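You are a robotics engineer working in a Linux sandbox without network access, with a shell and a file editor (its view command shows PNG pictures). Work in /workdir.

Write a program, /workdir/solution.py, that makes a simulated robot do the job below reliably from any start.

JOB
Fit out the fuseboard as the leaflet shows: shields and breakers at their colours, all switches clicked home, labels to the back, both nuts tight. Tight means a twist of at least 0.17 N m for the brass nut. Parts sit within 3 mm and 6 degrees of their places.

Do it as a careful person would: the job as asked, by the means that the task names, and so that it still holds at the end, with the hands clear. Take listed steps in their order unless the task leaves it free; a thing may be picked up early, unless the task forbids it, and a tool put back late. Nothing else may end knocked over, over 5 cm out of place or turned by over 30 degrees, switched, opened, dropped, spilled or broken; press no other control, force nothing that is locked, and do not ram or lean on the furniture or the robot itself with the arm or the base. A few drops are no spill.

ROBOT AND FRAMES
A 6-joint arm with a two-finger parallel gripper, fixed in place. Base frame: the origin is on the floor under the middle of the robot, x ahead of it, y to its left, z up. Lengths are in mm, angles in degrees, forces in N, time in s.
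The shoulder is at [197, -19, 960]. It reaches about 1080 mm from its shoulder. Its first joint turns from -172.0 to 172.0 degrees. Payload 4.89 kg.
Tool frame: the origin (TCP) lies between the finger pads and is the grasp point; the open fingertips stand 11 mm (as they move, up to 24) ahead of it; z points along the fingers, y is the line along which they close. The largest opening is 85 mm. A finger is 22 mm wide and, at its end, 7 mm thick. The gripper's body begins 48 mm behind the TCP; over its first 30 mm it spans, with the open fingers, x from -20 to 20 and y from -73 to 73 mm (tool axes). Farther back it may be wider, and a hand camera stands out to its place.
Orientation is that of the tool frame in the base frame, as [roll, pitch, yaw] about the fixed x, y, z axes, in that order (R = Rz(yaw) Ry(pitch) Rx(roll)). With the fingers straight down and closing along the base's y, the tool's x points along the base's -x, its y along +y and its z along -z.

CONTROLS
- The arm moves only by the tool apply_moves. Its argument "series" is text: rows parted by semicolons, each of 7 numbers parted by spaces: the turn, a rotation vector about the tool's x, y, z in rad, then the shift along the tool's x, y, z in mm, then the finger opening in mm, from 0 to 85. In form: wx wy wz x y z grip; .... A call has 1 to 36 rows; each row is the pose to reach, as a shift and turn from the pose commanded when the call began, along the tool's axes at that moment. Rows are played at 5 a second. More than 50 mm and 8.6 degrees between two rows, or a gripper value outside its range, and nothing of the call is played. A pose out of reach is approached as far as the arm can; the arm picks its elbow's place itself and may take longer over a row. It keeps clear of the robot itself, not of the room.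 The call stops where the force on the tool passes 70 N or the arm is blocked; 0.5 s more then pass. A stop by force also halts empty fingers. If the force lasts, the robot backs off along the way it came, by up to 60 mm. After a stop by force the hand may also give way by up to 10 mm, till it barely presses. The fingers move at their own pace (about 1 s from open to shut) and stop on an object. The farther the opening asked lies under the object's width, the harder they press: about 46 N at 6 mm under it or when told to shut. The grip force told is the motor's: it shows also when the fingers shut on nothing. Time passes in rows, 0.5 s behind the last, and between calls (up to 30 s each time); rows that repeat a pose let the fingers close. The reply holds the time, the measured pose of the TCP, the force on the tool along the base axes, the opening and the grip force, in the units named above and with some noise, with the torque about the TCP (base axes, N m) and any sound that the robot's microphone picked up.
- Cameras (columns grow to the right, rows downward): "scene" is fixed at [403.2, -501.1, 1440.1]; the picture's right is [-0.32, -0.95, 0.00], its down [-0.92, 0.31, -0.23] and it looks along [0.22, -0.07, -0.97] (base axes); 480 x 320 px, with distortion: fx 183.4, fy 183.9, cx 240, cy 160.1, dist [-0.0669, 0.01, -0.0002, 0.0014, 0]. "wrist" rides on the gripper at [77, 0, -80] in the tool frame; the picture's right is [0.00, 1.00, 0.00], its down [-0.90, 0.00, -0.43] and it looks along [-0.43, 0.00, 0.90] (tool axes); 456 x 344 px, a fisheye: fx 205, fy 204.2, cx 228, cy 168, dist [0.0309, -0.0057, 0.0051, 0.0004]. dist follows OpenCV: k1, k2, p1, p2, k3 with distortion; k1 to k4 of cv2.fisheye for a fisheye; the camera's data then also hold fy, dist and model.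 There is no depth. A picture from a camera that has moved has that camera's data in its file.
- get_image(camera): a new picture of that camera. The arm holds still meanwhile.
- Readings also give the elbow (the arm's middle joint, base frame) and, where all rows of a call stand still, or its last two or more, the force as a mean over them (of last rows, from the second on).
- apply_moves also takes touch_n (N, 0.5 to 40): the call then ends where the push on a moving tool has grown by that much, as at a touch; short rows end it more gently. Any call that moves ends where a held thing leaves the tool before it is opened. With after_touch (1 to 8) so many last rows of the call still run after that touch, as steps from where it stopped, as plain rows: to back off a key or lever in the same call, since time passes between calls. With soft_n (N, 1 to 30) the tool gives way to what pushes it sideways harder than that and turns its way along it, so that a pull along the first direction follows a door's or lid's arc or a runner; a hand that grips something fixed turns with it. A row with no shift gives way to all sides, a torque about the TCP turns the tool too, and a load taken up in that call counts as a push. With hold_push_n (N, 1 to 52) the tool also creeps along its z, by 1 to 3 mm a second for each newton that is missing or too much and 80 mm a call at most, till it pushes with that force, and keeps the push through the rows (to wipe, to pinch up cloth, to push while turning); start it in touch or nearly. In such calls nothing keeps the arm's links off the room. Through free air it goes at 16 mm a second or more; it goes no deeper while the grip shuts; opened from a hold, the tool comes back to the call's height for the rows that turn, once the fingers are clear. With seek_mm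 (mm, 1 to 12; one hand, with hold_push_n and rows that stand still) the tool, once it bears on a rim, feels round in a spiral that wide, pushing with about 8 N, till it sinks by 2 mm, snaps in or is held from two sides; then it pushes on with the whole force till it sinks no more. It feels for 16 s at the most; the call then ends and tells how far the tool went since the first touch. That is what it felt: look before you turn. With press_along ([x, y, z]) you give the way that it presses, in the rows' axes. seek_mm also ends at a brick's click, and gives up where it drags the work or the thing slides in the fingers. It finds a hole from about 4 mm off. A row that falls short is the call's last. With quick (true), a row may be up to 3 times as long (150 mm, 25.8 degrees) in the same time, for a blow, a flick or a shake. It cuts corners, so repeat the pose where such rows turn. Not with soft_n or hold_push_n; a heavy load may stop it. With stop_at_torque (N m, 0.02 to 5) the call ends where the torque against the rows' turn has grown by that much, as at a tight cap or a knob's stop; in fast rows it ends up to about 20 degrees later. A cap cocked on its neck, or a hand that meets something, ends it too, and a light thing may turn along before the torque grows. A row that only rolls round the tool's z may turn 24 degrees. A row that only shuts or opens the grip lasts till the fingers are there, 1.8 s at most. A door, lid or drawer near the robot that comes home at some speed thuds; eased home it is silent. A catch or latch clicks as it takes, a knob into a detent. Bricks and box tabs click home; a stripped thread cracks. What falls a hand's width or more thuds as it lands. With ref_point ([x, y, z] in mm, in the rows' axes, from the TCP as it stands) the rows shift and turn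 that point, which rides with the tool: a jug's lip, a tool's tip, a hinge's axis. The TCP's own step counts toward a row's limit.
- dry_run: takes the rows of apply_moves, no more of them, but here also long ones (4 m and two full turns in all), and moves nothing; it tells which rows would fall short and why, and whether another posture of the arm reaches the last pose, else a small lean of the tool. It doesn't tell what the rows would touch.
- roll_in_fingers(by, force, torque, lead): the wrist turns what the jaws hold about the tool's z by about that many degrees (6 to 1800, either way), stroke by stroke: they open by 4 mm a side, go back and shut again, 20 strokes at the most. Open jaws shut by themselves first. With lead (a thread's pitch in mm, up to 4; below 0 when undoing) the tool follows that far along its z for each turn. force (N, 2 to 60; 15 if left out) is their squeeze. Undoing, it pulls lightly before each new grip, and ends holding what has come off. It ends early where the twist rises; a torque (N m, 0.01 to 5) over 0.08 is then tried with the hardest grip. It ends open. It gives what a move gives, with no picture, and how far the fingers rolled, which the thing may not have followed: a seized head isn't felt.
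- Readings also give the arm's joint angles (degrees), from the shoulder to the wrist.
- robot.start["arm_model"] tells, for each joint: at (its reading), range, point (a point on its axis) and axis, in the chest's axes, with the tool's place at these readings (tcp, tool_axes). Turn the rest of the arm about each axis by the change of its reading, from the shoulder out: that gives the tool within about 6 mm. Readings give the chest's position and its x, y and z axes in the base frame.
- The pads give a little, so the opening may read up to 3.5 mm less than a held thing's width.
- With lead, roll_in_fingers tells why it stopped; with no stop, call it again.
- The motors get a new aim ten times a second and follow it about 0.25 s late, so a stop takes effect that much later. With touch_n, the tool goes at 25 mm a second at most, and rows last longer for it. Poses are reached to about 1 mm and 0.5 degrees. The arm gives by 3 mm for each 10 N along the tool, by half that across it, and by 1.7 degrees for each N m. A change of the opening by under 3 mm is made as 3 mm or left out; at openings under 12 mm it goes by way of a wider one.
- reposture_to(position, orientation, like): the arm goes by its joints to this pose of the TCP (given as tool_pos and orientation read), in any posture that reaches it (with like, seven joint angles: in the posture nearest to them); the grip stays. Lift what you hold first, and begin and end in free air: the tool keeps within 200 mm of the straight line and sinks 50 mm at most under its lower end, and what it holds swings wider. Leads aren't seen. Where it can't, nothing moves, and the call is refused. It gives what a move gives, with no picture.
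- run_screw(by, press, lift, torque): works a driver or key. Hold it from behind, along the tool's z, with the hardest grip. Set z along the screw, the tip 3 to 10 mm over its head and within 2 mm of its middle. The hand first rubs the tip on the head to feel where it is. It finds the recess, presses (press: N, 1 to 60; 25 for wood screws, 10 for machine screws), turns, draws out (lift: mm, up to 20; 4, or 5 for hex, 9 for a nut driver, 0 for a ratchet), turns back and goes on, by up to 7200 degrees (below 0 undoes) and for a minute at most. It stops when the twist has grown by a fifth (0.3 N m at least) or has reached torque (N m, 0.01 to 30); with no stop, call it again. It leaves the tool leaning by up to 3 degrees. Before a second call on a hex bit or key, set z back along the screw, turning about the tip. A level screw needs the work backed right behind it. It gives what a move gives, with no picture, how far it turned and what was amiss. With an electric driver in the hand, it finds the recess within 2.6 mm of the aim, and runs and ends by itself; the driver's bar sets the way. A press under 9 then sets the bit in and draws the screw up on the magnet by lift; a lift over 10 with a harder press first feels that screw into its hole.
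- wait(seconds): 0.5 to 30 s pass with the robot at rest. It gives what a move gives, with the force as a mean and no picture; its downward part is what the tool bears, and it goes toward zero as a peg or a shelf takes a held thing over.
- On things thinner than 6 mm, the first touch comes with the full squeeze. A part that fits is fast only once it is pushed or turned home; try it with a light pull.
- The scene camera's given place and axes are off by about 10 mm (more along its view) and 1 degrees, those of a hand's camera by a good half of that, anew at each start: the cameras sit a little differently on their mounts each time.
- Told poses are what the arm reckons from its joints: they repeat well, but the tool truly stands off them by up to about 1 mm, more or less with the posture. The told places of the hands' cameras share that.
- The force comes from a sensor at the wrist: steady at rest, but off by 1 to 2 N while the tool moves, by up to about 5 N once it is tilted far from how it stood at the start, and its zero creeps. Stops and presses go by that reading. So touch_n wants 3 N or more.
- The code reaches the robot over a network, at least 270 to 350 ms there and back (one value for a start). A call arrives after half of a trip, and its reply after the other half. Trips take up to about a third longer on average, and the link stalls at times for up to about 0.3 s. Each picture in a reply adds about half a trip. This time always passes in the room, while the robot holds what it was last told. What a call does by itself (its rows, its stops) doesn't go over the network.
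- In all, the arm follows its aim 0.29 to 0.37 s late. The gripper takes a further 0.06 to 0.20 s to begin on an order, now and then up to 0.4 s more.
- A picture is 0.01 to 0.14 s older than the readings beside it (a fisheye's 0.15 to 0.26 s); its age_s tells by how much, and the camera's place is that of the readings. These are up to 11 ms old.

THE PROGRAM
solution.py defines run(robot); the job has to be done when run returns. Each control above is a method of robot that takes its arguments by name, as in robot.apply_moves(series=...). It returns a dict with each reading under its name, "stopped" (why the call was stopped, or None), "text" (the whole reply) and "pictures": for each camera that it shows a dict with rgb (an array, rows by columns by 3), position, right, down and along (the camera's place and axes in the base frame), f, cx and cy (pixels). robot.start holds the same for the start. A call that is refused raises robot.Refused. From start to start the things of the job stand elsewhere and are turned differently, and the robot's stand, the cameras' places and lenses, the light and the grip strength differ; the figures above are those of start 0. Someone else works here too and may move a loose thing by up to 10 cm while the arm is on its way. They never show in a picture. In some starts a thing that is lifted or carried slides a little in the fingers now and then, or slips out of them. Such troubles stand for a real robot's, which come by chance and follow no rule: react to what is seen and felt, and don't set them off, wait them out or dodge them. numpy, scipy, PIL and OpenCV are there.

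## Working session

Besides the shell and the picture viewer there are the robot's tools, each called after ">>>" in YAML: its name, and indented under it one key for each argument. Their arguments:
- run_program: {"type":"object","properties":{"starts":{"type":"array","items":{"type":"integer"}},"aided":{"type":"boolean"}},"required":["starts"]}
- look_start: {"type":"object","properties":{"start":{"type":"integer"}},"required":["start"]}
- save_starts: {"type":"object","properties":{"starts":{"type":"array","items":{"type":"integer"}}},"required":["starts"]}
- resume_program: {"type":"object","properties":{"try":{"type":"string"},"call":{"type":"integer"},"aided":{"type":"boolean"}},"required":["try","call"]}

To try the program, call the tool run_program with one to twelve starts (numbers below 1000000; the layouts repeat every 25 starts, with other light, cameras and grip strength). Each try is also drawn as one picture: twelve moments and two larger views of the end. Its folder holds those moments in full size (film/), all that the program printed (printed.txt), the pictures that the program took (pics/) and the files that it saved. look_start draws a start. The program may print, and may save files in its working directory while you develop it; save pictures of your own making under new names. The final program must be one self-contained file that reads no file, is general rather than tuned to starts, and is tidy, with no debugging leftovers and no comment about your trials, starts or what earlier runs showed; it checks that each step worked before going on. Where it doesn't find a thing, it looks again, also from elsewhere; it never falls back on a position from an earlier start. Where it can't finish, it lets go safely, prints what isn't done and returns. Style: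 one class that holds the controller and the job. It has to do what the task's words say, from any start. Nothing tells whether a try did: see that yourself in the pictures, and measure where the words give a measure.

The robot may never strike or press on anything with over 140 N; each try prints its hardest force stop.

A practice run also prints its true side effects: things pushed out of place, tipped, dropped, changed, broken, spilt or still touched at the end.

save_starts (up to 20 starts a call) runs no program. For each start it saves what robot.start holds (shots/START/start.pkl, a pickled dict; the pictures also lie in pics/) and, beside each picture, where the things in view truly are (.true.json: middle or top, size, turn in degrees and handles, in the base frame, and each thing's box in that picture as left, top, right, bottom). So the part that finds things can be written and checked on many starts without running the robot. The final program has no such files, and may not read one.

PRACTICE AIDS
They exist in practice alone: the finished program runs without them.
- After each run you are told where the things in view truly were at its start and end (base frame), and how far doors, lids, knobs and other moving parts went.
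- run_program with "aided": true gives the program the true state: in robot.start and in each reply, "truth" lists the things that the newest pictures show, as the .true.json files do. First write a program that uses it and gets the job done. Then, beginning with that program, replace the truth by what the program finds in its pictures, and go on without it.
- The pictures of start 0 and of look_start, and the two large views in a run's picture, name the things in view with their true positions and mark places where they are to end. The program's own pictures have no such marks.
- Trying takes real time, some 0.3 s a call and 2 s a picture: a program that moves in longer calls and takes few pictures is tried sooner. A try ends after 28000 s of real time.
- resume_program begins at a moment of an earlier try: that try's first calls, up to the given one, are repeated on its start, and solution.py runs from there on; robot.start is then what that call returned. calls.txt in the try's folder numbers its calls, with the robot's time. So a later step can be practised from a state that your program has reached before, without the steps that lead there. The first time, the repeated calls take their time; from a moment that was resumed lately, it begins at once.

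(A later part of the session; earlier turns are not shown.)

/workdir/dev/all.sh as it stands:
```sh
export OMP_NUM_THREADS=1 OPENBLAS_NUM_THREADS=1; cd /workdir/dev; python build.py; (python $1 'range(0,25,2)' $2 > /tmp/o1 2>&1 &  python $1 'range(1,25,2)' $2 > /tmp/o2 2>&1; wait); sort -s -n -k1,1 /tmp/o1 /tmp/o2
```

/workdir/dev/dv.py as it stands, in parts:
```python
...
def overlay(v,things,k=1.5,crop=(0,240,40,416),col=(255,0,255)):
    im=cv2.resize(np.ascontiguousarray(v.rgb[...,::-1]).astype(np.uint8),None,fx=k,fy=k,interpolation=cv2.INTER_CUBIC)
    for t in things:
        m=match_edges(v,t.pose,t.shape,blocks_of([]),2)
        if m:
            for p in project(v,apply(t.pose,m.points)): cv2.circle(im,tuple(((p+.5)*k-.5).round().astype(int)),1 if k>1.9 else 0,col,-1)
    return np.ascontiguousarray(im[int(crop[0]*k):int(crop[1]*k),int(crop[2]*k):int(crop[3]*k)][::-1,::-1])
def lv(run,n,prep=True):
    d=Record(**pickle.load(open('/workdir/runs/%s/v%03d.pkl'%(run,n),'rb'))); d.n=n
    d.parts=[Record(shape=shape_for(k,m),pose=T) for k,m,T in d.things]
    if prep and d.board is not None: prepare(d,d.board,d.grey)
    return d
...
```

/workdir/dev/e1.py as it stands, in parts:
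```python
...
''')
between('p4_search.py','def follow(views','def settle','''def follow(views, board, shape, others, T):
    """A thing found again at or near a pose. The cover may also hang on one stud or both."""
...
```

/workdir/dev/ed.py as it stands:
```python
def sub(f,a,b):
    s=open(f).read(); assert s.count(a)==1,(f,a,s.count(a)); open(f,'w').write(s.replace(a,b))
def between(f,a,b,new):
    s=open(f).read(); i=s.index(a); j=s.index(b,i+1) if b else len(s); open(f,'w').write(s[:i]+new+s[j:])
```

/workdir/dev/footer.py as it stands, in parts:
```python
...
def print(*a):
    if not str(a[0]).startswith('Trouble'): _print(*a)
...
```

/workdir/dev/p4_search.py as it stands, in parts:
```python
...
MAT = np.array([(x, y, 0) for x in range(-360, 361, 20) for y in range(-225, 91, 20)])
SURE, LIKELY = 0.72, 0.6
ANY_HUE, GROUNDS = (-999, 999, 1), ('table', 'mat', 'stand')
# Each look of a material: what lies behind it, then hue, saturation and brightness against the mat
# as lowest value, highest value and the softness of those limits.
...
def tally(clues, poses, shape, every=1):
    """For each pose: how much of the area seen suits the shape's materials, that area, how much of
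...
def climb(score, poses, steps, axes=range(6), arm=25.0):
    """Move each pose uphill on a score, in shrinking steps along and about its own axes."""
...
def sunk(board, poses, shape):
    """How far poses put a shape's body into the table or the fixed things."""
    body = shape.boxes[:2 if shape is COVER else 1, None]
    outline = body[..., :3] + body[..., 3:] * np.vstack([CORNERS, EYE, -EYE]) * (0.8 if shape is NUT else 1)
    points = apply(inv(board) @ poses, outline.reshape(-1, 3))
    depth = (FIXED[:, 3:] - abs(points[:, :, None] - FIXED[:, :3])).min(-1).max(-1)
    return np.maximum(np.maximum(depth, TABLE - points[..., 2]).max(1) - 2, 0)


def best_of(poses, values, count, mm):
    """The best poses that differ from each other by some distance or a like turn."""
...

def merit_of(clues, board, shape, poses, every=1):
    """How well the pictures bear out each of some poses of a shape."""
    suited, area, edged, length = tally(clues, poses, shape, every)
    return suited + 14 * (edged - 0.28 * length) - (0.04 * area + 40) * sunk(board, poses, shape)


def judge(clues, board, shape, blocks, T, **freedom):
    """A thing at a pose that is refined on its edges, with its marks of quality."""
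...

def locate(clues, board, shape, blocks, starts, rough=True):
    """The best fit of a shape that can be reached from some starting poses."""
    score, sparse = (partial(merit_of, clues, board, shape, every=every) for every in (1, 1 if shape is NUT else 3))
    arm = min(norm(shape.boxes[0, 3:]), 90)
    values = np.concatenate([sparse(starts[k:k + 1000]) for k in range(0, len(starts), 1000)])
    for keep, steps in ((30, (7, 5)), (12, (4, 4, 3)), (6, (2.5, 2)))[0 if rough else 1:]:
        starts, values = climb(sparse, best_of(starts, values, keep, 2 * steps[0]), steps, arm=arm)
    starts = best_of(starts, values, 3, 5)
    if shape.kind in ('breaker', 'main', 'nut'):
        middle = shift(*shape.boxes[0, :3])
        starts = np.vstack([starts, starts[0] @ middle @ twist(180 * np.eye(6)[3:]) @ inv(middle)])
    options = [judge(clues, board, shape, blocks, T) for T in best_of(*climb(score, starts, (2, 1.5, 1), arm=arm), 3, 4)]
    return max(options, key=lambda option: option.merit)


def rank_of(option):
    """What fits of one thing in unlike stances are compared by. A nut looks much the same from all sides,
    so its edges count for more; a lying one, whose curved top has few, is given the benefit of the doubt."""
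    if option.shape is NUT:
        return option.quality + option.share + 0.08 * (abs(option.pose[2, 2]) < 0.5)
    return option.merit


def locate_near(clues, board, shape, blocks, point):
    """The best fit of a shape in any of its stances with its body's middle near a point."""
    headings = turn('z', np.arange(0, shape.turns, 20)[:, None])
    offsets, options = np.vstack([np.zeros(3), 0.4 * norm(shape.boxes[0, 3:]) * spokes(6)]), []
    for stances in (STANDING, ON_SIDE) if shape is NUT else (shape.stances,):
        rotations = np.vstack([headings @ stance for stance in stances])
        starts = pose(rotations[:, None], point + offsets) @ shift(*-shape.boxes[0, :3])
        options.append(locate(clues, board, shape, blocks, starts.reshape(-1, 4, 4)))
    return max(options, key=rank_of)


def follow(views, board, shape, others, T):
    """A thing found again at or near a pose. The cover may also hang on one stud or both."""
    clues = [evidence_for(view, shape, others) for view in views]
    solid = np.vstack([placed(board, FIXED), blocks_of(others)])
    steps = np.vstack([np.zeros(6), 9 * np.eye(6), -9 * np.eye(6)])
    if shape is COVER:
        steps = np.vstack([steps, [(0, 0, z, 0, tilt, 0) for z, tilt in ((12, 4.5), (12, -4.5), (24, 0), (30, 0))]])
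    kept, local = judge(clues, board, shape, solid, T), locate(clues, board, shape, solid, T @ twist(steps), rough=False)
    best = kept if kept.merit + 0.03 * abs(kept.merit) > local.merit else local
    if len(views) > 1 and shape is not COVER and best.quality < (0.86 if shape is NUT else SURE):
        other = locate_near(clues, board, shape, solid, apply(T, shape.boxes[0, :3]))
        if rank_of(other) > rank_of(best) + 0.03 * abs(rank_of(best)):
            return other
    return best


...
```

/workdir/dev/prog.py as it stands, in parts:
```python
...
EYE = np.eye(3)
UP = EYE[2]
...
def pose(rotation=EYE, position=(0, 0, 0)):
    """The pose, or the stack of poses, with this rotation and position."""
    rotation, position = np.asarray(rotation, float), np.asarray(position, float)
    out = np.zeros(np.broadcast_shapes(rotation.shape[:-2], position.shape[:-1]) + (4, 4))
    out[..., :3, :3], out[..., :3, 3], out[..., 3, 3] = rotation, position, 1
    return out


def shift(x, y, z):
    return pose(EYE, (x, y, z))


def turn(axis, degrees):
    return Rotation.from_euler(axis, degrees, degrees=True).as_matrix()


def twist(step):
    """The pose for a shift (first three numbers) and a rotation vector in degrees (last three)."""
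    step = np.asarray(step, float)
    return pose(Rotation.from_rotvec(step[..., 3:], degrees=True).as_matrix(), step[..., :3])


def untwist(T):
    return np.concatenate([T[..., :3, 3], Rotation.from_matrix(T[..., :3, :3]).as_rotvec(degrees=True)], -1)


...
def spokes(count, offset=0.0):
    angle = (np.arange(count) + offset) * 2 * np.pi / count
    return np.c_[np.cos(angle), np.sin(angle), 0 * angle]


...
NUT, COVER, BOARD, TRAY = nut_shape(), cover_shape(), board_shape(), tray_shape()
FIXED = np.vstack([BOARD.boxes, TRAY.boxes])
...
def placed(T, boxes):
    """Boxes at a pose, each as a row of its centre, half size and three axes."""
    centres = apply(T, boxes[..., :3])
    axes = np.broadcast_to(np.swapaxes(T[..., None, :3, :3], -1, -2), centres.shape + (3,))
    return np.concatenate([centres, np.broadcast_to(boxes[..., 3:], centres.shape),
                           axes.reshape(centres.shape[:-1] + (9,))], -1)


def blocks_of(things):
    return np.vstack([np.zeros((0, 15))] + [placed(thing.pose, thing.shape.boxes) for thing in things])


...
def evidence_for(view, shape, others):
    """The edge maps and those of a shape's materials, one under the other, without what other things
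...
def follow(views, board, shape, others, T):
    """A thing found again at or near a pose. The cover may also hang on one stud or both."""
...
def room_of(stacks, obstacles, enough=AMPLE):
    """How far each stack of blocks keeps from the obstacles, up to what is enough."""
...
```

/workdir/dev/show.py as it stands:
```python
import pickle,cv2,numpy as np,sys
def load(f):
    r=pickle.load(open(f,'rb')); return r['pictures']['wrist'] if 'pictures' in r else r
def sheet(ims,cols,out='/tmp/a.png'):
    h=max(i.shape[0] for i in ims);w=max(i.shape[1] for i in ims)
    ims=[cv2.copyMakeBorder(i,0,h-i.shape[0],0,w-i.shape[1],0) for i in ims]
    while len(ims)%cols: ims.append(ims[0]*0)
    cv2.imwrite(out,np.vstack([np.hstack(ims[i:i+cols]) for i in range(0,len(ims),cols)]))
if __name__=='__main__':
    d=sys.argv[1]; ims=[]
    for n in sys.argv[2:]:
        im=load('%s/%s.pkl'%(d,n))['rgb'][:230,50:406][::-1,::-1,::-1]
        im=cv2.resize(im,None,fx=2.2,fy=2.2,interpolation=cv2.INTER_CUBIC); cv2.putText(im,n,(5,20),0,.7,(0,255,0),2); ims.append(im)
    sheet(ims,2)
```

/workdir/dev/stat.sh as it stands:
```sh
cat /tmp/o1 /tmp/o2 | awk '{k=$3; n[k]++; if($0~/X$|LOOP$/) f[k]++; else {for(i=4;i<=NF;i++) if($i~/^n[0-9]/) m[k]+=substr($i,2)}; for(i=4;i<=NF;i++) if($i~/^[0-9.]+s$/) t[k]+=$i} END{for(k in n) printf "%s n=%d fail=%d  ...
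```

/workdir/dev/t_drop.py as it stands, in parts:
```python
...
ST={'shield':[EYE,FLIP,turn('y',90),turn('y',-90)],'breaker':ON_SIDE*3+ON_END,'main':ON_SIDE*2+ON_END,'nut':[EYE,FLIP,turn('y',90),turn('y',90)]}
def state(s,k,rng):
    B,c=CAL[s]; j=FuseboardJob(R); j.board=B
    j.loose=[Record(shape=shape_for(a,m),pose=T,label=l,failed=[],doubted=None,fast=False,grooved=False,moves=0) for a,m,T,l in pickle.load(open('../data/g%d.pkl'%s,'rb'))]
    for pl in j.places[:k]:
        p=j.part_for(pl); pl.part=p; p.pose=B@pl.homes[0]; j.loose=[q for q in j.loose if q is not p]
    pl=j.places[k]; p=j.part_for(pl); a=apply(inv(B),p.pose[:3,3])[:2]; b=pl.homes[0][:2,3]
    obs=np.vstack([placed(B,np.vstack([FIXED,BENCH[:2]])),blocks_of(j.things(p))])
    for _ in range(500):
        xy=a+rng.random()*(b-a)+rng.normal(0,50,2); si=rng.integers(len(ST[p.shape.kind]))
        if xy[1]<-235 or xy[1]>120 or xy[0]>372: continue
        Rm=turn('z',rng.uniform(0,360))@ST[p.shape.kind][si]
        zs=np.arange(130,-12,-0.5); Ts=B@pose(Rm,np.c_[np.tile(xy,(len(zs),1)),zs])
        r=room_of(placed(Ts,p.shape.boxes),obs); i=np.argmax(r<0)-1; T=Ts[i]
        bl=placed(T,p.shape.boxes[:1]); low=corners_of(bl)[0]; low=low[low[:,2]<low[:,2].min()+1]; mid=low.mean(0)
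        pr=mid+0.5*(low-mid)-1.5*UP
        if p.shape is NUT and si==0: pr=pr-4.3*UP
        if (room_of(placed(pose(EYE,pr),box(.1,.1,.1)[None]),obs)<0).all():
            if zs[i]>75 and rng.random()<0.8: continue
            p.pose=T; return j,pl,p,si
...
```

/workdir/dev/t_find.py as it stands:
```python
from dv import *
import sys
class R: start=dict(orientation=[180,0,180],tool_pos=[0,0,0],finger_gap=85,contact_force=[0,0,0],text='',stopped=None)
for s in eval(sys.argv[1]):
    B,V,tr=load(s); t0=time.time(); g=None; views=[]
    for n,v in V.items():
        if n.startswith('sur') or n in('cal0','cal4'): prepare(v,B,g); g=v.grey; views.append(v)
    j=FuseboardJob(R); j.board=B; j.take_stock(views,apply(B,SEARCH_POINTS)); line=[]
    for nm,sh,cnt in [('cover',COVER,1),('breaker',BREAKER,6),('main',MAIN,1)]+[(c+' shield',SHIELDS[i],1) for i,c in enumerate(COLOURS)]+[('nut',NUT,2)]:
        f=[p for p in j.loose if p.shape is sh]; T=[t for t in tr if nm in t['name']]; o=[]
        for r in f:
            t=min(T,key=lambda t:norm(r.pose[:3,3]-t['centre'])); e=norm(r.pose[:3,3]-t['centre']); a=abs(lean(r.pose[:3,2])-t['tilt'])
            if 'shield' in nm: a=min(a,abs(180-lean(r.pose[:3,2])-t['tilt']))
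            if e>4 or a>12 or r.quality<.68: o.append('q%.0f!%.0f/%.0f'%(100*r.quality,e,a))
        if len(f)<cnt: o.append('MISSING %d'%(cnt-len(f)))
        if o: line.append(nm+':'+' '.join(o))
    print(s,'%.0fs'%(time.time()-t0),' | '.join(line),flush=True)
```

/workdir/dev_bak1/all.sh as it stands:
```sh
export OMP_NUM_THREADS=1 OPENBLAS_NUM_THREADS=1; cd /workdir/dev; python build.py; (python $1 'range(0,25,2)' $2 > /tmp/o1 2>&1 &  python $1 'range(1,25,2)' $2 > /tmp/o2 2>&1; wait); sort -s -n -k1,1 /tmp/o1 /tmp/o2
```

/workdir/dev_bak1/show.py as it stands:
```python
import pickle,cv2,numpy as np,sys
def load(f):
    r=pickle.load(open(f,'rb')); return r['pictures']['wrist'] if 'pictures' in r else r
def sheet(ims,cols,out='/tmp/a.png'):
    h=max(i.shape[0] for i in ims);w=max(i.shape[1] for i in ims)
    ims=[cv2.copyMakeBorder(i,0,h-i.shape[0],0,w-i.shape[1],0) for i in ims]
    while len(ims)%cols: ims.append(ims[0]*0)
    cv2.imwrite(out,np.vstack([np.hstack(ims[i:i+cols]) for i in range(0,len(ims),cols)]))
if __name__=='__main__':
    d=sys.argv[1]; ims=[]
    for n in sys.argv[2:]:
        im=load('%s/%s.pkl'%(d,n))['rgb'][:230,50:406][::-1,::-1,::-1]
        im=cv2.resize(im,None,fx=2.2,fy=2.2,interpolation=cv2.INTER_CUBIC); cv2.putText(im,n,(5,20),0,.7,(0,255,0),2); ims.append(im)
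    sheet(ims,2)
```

View /tmp/z.png

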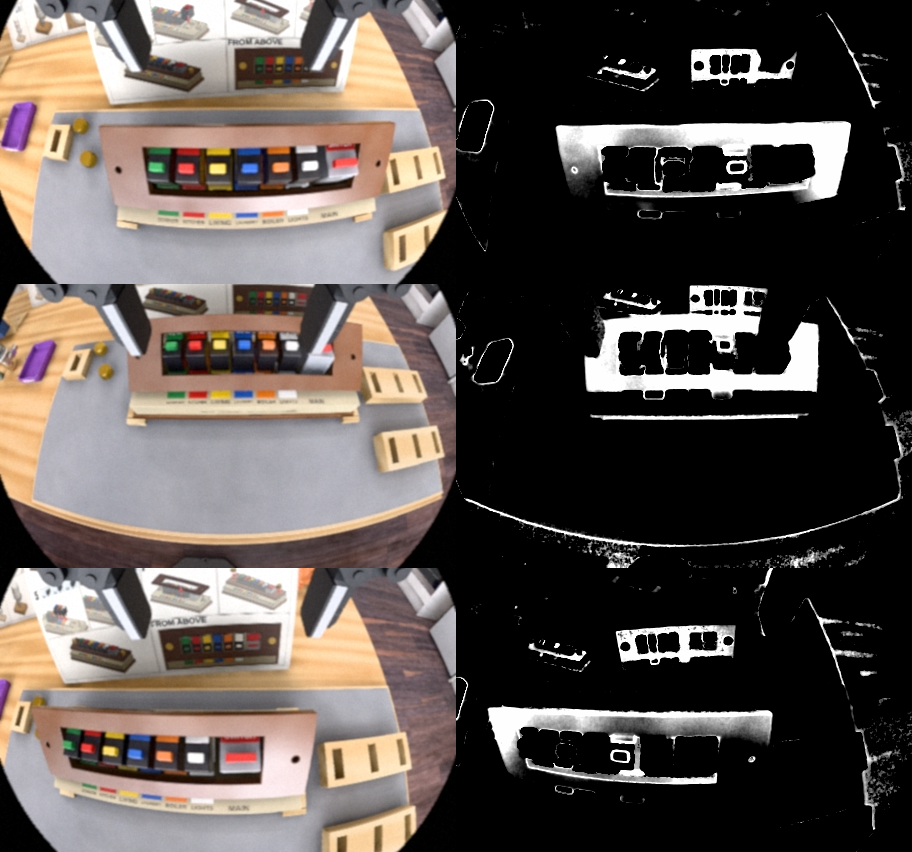

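```bash
cd /workdir/dev; cat > t_tmp.py <<'E'
from ed import *
f='p4_search.py'
sub(f,".max(1) - 2, 0)",".max(1) - (5 if shape is COVER else 2), 0)")
sub(f,'''def merit_of(clues, board, shape, poses, every=1):
    """How well the pictures bear out each of some poses of a shape."""
    suited, area, edged, length = tally(clues, poses, shape, every)
    return suited + 14 * (edged - 0.28 * length) - (0.04 * area + 40) * sunk(board, poses, shape)
''','''def merit_of(clues, board, shape, poses, every=1, leniency=0.0):
    """How well the pictures bear out each of some poses of a shape. Leniency lets a rough guess that
    is in sight beat one that is hidden."""
    suited, area, edged, length = tally(clues, poses, shape, every)
    return suited + leniency * area + 14 * (edged - 0.28 * length) - (0.04 * area + 40) * sunk(board, poses, shape)
''')
between(f,'def locate(','def rank_of','''def locate(clues, board, shape, blocks, starts, rough=True):
    """The best fit of a shape that can be reached from some starting poses."""
    score, arm = partial(merit_of, clues, board, shape), min(norm(shape.boxes[0, 3:]), 90)
    for keep, steps, leniency in ((30, (7, 7, 5), 0.5), (12, (4, 4, 3), 0), (6, (2.5, 2), 0))[0 if rough else 1:]:
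        sparse = partial(score, every=1 if shape is NUT else 3, leniency=leniency)
        values = np.concatenate([sparse(starts[k:k + 1000]) for k in range(0, len(starts), 1000)])
        starts, values = climb(sparse, best_of(starts, values, keep, 2 * steps[0]), steps, arm=arm)
    starts = best_of(starts, values, 3, 5)
    if shape.kind in ('breaker', 'main', 'nut'):
        middle = shift(*shape.boxes[0, :3])
        starts = np.vstack([starts, starts[0] @ middle @ twist(180 * np.eye(6)[3:]) @ inv(middle)])
    peaks = best_of(*climb(score, starts, (2, 1.5, 1), arm=arm), 3, 4)
    options = sorted((judge(clues, board, shape, blocks, T) for T in peaks), key=lambda option: -option.merit)
    if rough and options[0].quality < SURE:
        options.append(locate(clues, board, shape, blocks, options[0].pose @ twist(STRIDES), rough=False))
    return max(options, key=lambda option: option.merit)


''')
sub(f,"SURE, LIKELY = 0.72, 0.6\n","SURE, LIKELY = 0.72, 0.6\nSTRIDES = np.vstack([np.zeros(6), 9 * np.eye(6), -9 * np.eye(6)])\n")
sub(f,'''    steps = np.vstack([np.zeros(6), 9 * np.eye(6), -9 * np.eye(6)])
    if shape is COVER:
        steps = np.vstack([steps, [(0, 0, z, 0, tilt, 0) for z, tilt in ((12, 4.5), (12, -4.5), (24, 0), (30, 0))]])
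''','''    hung = [(0, 0, z, 0, tilt, 0) for z, tilt in ((12, 4.5), (12, -4.5), (24, 0), (30, 0))]
    steps = np.vstack([STRIDES, hung]) if shape is COVER else STRIDES
''')
sub(f,"np.vstack([np.zeros(3), 0.4 * norm(shape.boxes[0, 3:]) * spokes(6)]), []","0.4 * norm(shape.boxes[0, 3:]) * np.vstack([0 * UP, -UP, spokes(6)]), []")
E
python t_tmp.py; time bash all.sh t_hunt.py . | sed 's/array//' > /tmp/h.txt; awk '/MISS/ || $(NF-1) !~ /^e[0-3]$/ || /cover/' /tmp/h.txt; time bash all.sh t_find.py
```

```text
5 020_start11 44 5 shield 3s (([-38.,  -1.,  42.]), 0) MISS
8 020_start12 135 5 main 4s (([-340.,  -86.,   19.]), 90) MISS
10 020_start26 133 5 main 3s (([-425.,  -23.,    8.]), 90) MISS
11 020_start26 157 3 cover 8s (([ -39., -129.,   54.]), 22) q0.81 e1 t22
32 025_start15 263 5 cover 8s (([  0., -12.,  74.]), 36) q0.72 e2 t38
33 025_start15 268 19 cover 18s (([  0., -12.,  74.]), 36) q0.63 e2 t38
34 025_start15 289 5 cover 15s (([  0., -12.,  74.]), 36) q0.70 e2 t38
35 025_start15 294 19 cover 18s (([  0., -12.,  74.]), 36) q0.72 e2 t39
40 025_start16 175 5 breaker 5s (([ -30., -176.,   22.]), 117) MISS
48 025_start19 163 5 cover 9s (([  -1., -154.,    6.]), 0) q0.95 e3 t2
63 025_start24 79 5 breaker 6s (([-56.,   5.,  75.]), 90) MISS
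66 025_start24 148 5 breaker 7s (([228., -76.,  30.]), 143) MISS
0 16s 
1 16s 
2 23s 
3 16s 
4 16s 
5 22s blue shield:q81!8/17
6 26s nut:q67!4/1
7 15s blue shield:q90!6/15
8 17s 
9 20s 
10 16s 
11 16s 
12 28s breaker:q66!6/12
13 16s 
14 15s 
15 15s 
16 16s 
17 16s 
18 15s 
19 15s 
20 16s 
21 13s 
22 16s 
23 21s 
24 16s 
real	2m22.861s
user	4m17.092s
sys	0m0.841s

real	3m55.635s
user	7m15.026s
sys	0m1.140s
```

```bash
cd /workdir/dev; export OMP_NUM_THREADS=1 OPENBLAS_NUM_THREADS=1; (python t_reg.py '025_start1[36]' . > /tmp/r1 2>&1 & python t_reg.py '020_start1[12]' . > /tmp/r2 2>&1; wait); tail -n 12 /tmp/r1 /tmp/r2 | cut -c1-130
python - <<'E'
from ed import *
sub('t_drop.py',"def state(","""if os.environ.get('UD'):
    ST['breaker']=[turn('x',180+12.8),turn('x',180+12.8),turn('y',115),turn('y',-115),turn('y',60)]; ST['main']=ST['breaker']
def state(""")
sub('t_drop.py',"if (room_of(placed(pose(EYE,pr)","if os.environ.get('UD') or (room_of(placed(pose(EYE,pr)")
E
UD=1 SEED=3 bash all.sh t_drop.py '(6,9,11,12)' > /tmp/drop.txt; bash stat.sh; grep -E "X$|LOOP|SKEW|Error" /tmp/drop.txt
```

```text
==> /tmp/r1 <==
start13 nut [204, 205, 206] q 0.78->0.75 [-150.     1.3   69.9] err [-0.4 -0.4 -0.6] t5/0
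start16 green_sh [26, 27] q 0.28->0.31 [-383.9  -60.2    2.2] err [73.8 27.8  6.7] t78/0
start16 nut [293, 294] q 0.84->0.84 [-141.4  112.9   -4.3] err [ 0.4  0.4 -3. ] t1/180
start16 nut [297, 298] q 0.92->0.92 [-258.2  -61.8    6.9] err [-0.3  1.  -2.8] t5/180
269 [0.819, 0.819, 1.216]

==> /tmp/r2 <==
start12 orange_sh [57, 58] q 0.47->0.73 [-267.5  -32.9    6.8] err [ 1.1 -1.3  0.4] t9/0
start12 cover [161, 162] q 0.79->0.84 [ 0.9  1.  55.9] err [5.1 0.7 1.8] t0/0
181 [0.808, 0.811, 1.038]
main n=24 fail=0 moves=1.96 t=0.9
breaker n=74 fail=0 moves=1.78 t=0.8
```

```bash
cd /workdir/dev; export OMP_NUM_THREADS=1 OPENBLAS_NUM_THREADS=1; grep "follow cover" ../runs/020_start12/log.txt | tail -3 | cut -c1-150; (python t_reg.py '017*' cover > /tmp/r1 2>&1 & python t_reg.py '020*' cover > /tmp/r2 2>&1; wait); cat /tmp/r1 /tmp/r2 | cut -c1-130; cat > t_tmp.py <<'E'
from dv import *
from show import sheet
vs=[lv('020_start12',n) for n in (161,162)]; v=vs[1]; c=[p for p in v.parts if p.shape is COVER][0]; o=[p for p in v.parts if p is not c]
r=follow(vs,v.board,COVER,o,c.pose); clues=[evidence_for(x,COVER,o) for x in vs]; k=judge(clues,v.board,COVER,np.vstack([placed(v.board,FIXED),blocks_of(o)]),c.pose)
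for x in (r,k): print(untwist(inv(v.board)@x.pose).round(1),x.quality,x.merit,x.share,tally(clues,x.pose[None],COVER)[:,0])
sheet([overlay(x,[t],k=1.6,crop=(0,240,20,436)) for t in (r,k) for x in vs],2,'/tmp/z.png')
E
python t_tmp.py
```

```text
1115     follow cover v[159] q0.87 a13090 (0.4 -160.3 4.0|-0 1 -0) moved 1.9/0.5 ERR(1 1 -2 t1/0)
1149     follow cover v[161, 162] q0.79 a16735 (0.9 1.0 55.9|1 -1 180) moved 1.5/0.8 ERR(3 1 1 t1/0)
1583     follow cover v[176, 177, 178] q0.90 a35928 (-1.0 1.7 53.6|-0 -1 -180) moved 2.6/0.6 ERR(-0 1 -1 t1/0)
start10 cover [138, 139] q 0.67->0.75 [-0.8 -0.2 56.4] err [-1.9  0.5  1.3] t1/0
start17 cover [259, 260, 261] q 0.87->0.93 [-0.1  1.5 54. ] err [-0.8  0.4 -3. ] t1/0
start2 cover [122, 123] q 0.77->0.83 [-0.1  1.2 56. ] err [0.6 0.2 0.3] t1/0
start3 cover [148, 149] q 0.77->0.84 [-0.7  0.5 56.4] err [-0.2 -0.1  1.2] t1/0
start7 cover [126, 127] q 0.75->0.81 [ 0.5 -0.4 55.1] err [3.4 1.2 1.5] t2/0
27 [0.872, 0.896, 1.502]
start12 cover [161, 162] q 0.79->0.84 [ 0.9  1.  55.9] err [5.1 0.7 1.8] t0/0
start14 cover [163, 164] q 0.80->0.88 [-0.9  1.  55.6] err [-0.3  0.8  0.3] t1/0
start18 cover [138, 139] q 0.76->0.84 [-0.9  0.7 56.7] err [-0.3  1.1  1.3] t1/0
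start23 cover [139, 140] q 0.76->0.83 [ 1.1 -0.3 55.7] err [-0.7 -0.5  0.4] t1/0
start26 cover [178, 177, 179, 176] q 0.72->0.85 [ -38.7 -129.2   53.6] err [ 0.2 -0.1 -0.5] t22/22
start26 cover [187, 186, 197, 195] q 0.62->0.80 [ -38.4 -129.2   53.1] err [ 0.5 -0.2 -0.9] t22/22
start26 cover [216, 215, 214, 217] q 0.69->0.82 [ -38.7 -129.1   53.6] err [ 0.2 -0.  -0.4] t22/22
start26 cover [225, 235, 226, 233] q 0.63->0.80 [ -38.8 -129.2   53.1] err [ 0.1 -0.2 -0.9] t22/22
start26 cover [254, 252, 253, 255] q 0.70->0.82 [ -38.6 -129.1   53.5] err [ 0.3 -0.1 -0.5] t22/22
start26 cover [273, 272, 274, 271] q 0.72->0.85 [ -38.6 -129.2   53.5] err [ 0.3 -0.2 -0.6] t22/22
start26 cover [282, 281, 292, 290] q 0.63->0.80 [ -38.5 -129.3   53.2] err [ 0.4 -0.2 -0.9] t22/22
start26 cover [311, 310, 309, 312] q 0.68->0.81 [ -38.6 -129.1   53.5] err [ 0.3 -0.1 -0.5] t22/22
start26 cover [320, 330, 321, 328] q 0.61->0.78 [ -38.7 -129.4   53.3] err [ 0.2 -0.3 -0.7] t23/22
start26 cover [349, 347, 348, 350] q 0.70->0.83 [ -38.8 -129.3   53.5] err [ 0.1 -0.2 -0.5] t22/22
start26 cover [368, 367, 369, 366] q 0.72->0.85 [ -38.7 -129.2   53.5] err [ 0.2 -0.2 -0.5] t22/22
start26 cover [377, 376, 387, 385] q 0.62->0.79 [ -38.4 -129.4   53.2] err [ 0.5 -0.3 -0.8] t23/22
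start8 cover [130, 131] q 0.76->0.83 [-0.1  0.2 56.4] err [ 0.1 -0.4  1.3] t1/0
start9 cover [144, 145] q 0.71->0.77 [-0.4  0.2 55.8] err [-0.   0.1  0.5] t0/0
45 [0.805, 0.868, 1.257]
[   3.5    1.    56.7   -0.4   -0.5 -180. ] 0.8402730654519752 18584.01634033203 0.8358768632535238 [15168.28466797 16780.11328125   828.13705444  2086.2722168 ]
[-1.100e+00  5.000e-01  5.630e+01  1.000e-01 -2.100e+00 -1.798e+02] 0.8408028215791288 17519.40787109375 0.8753448554603916 [14182.24414062 16228.33642578   829.34643555  2110.63427734]
```

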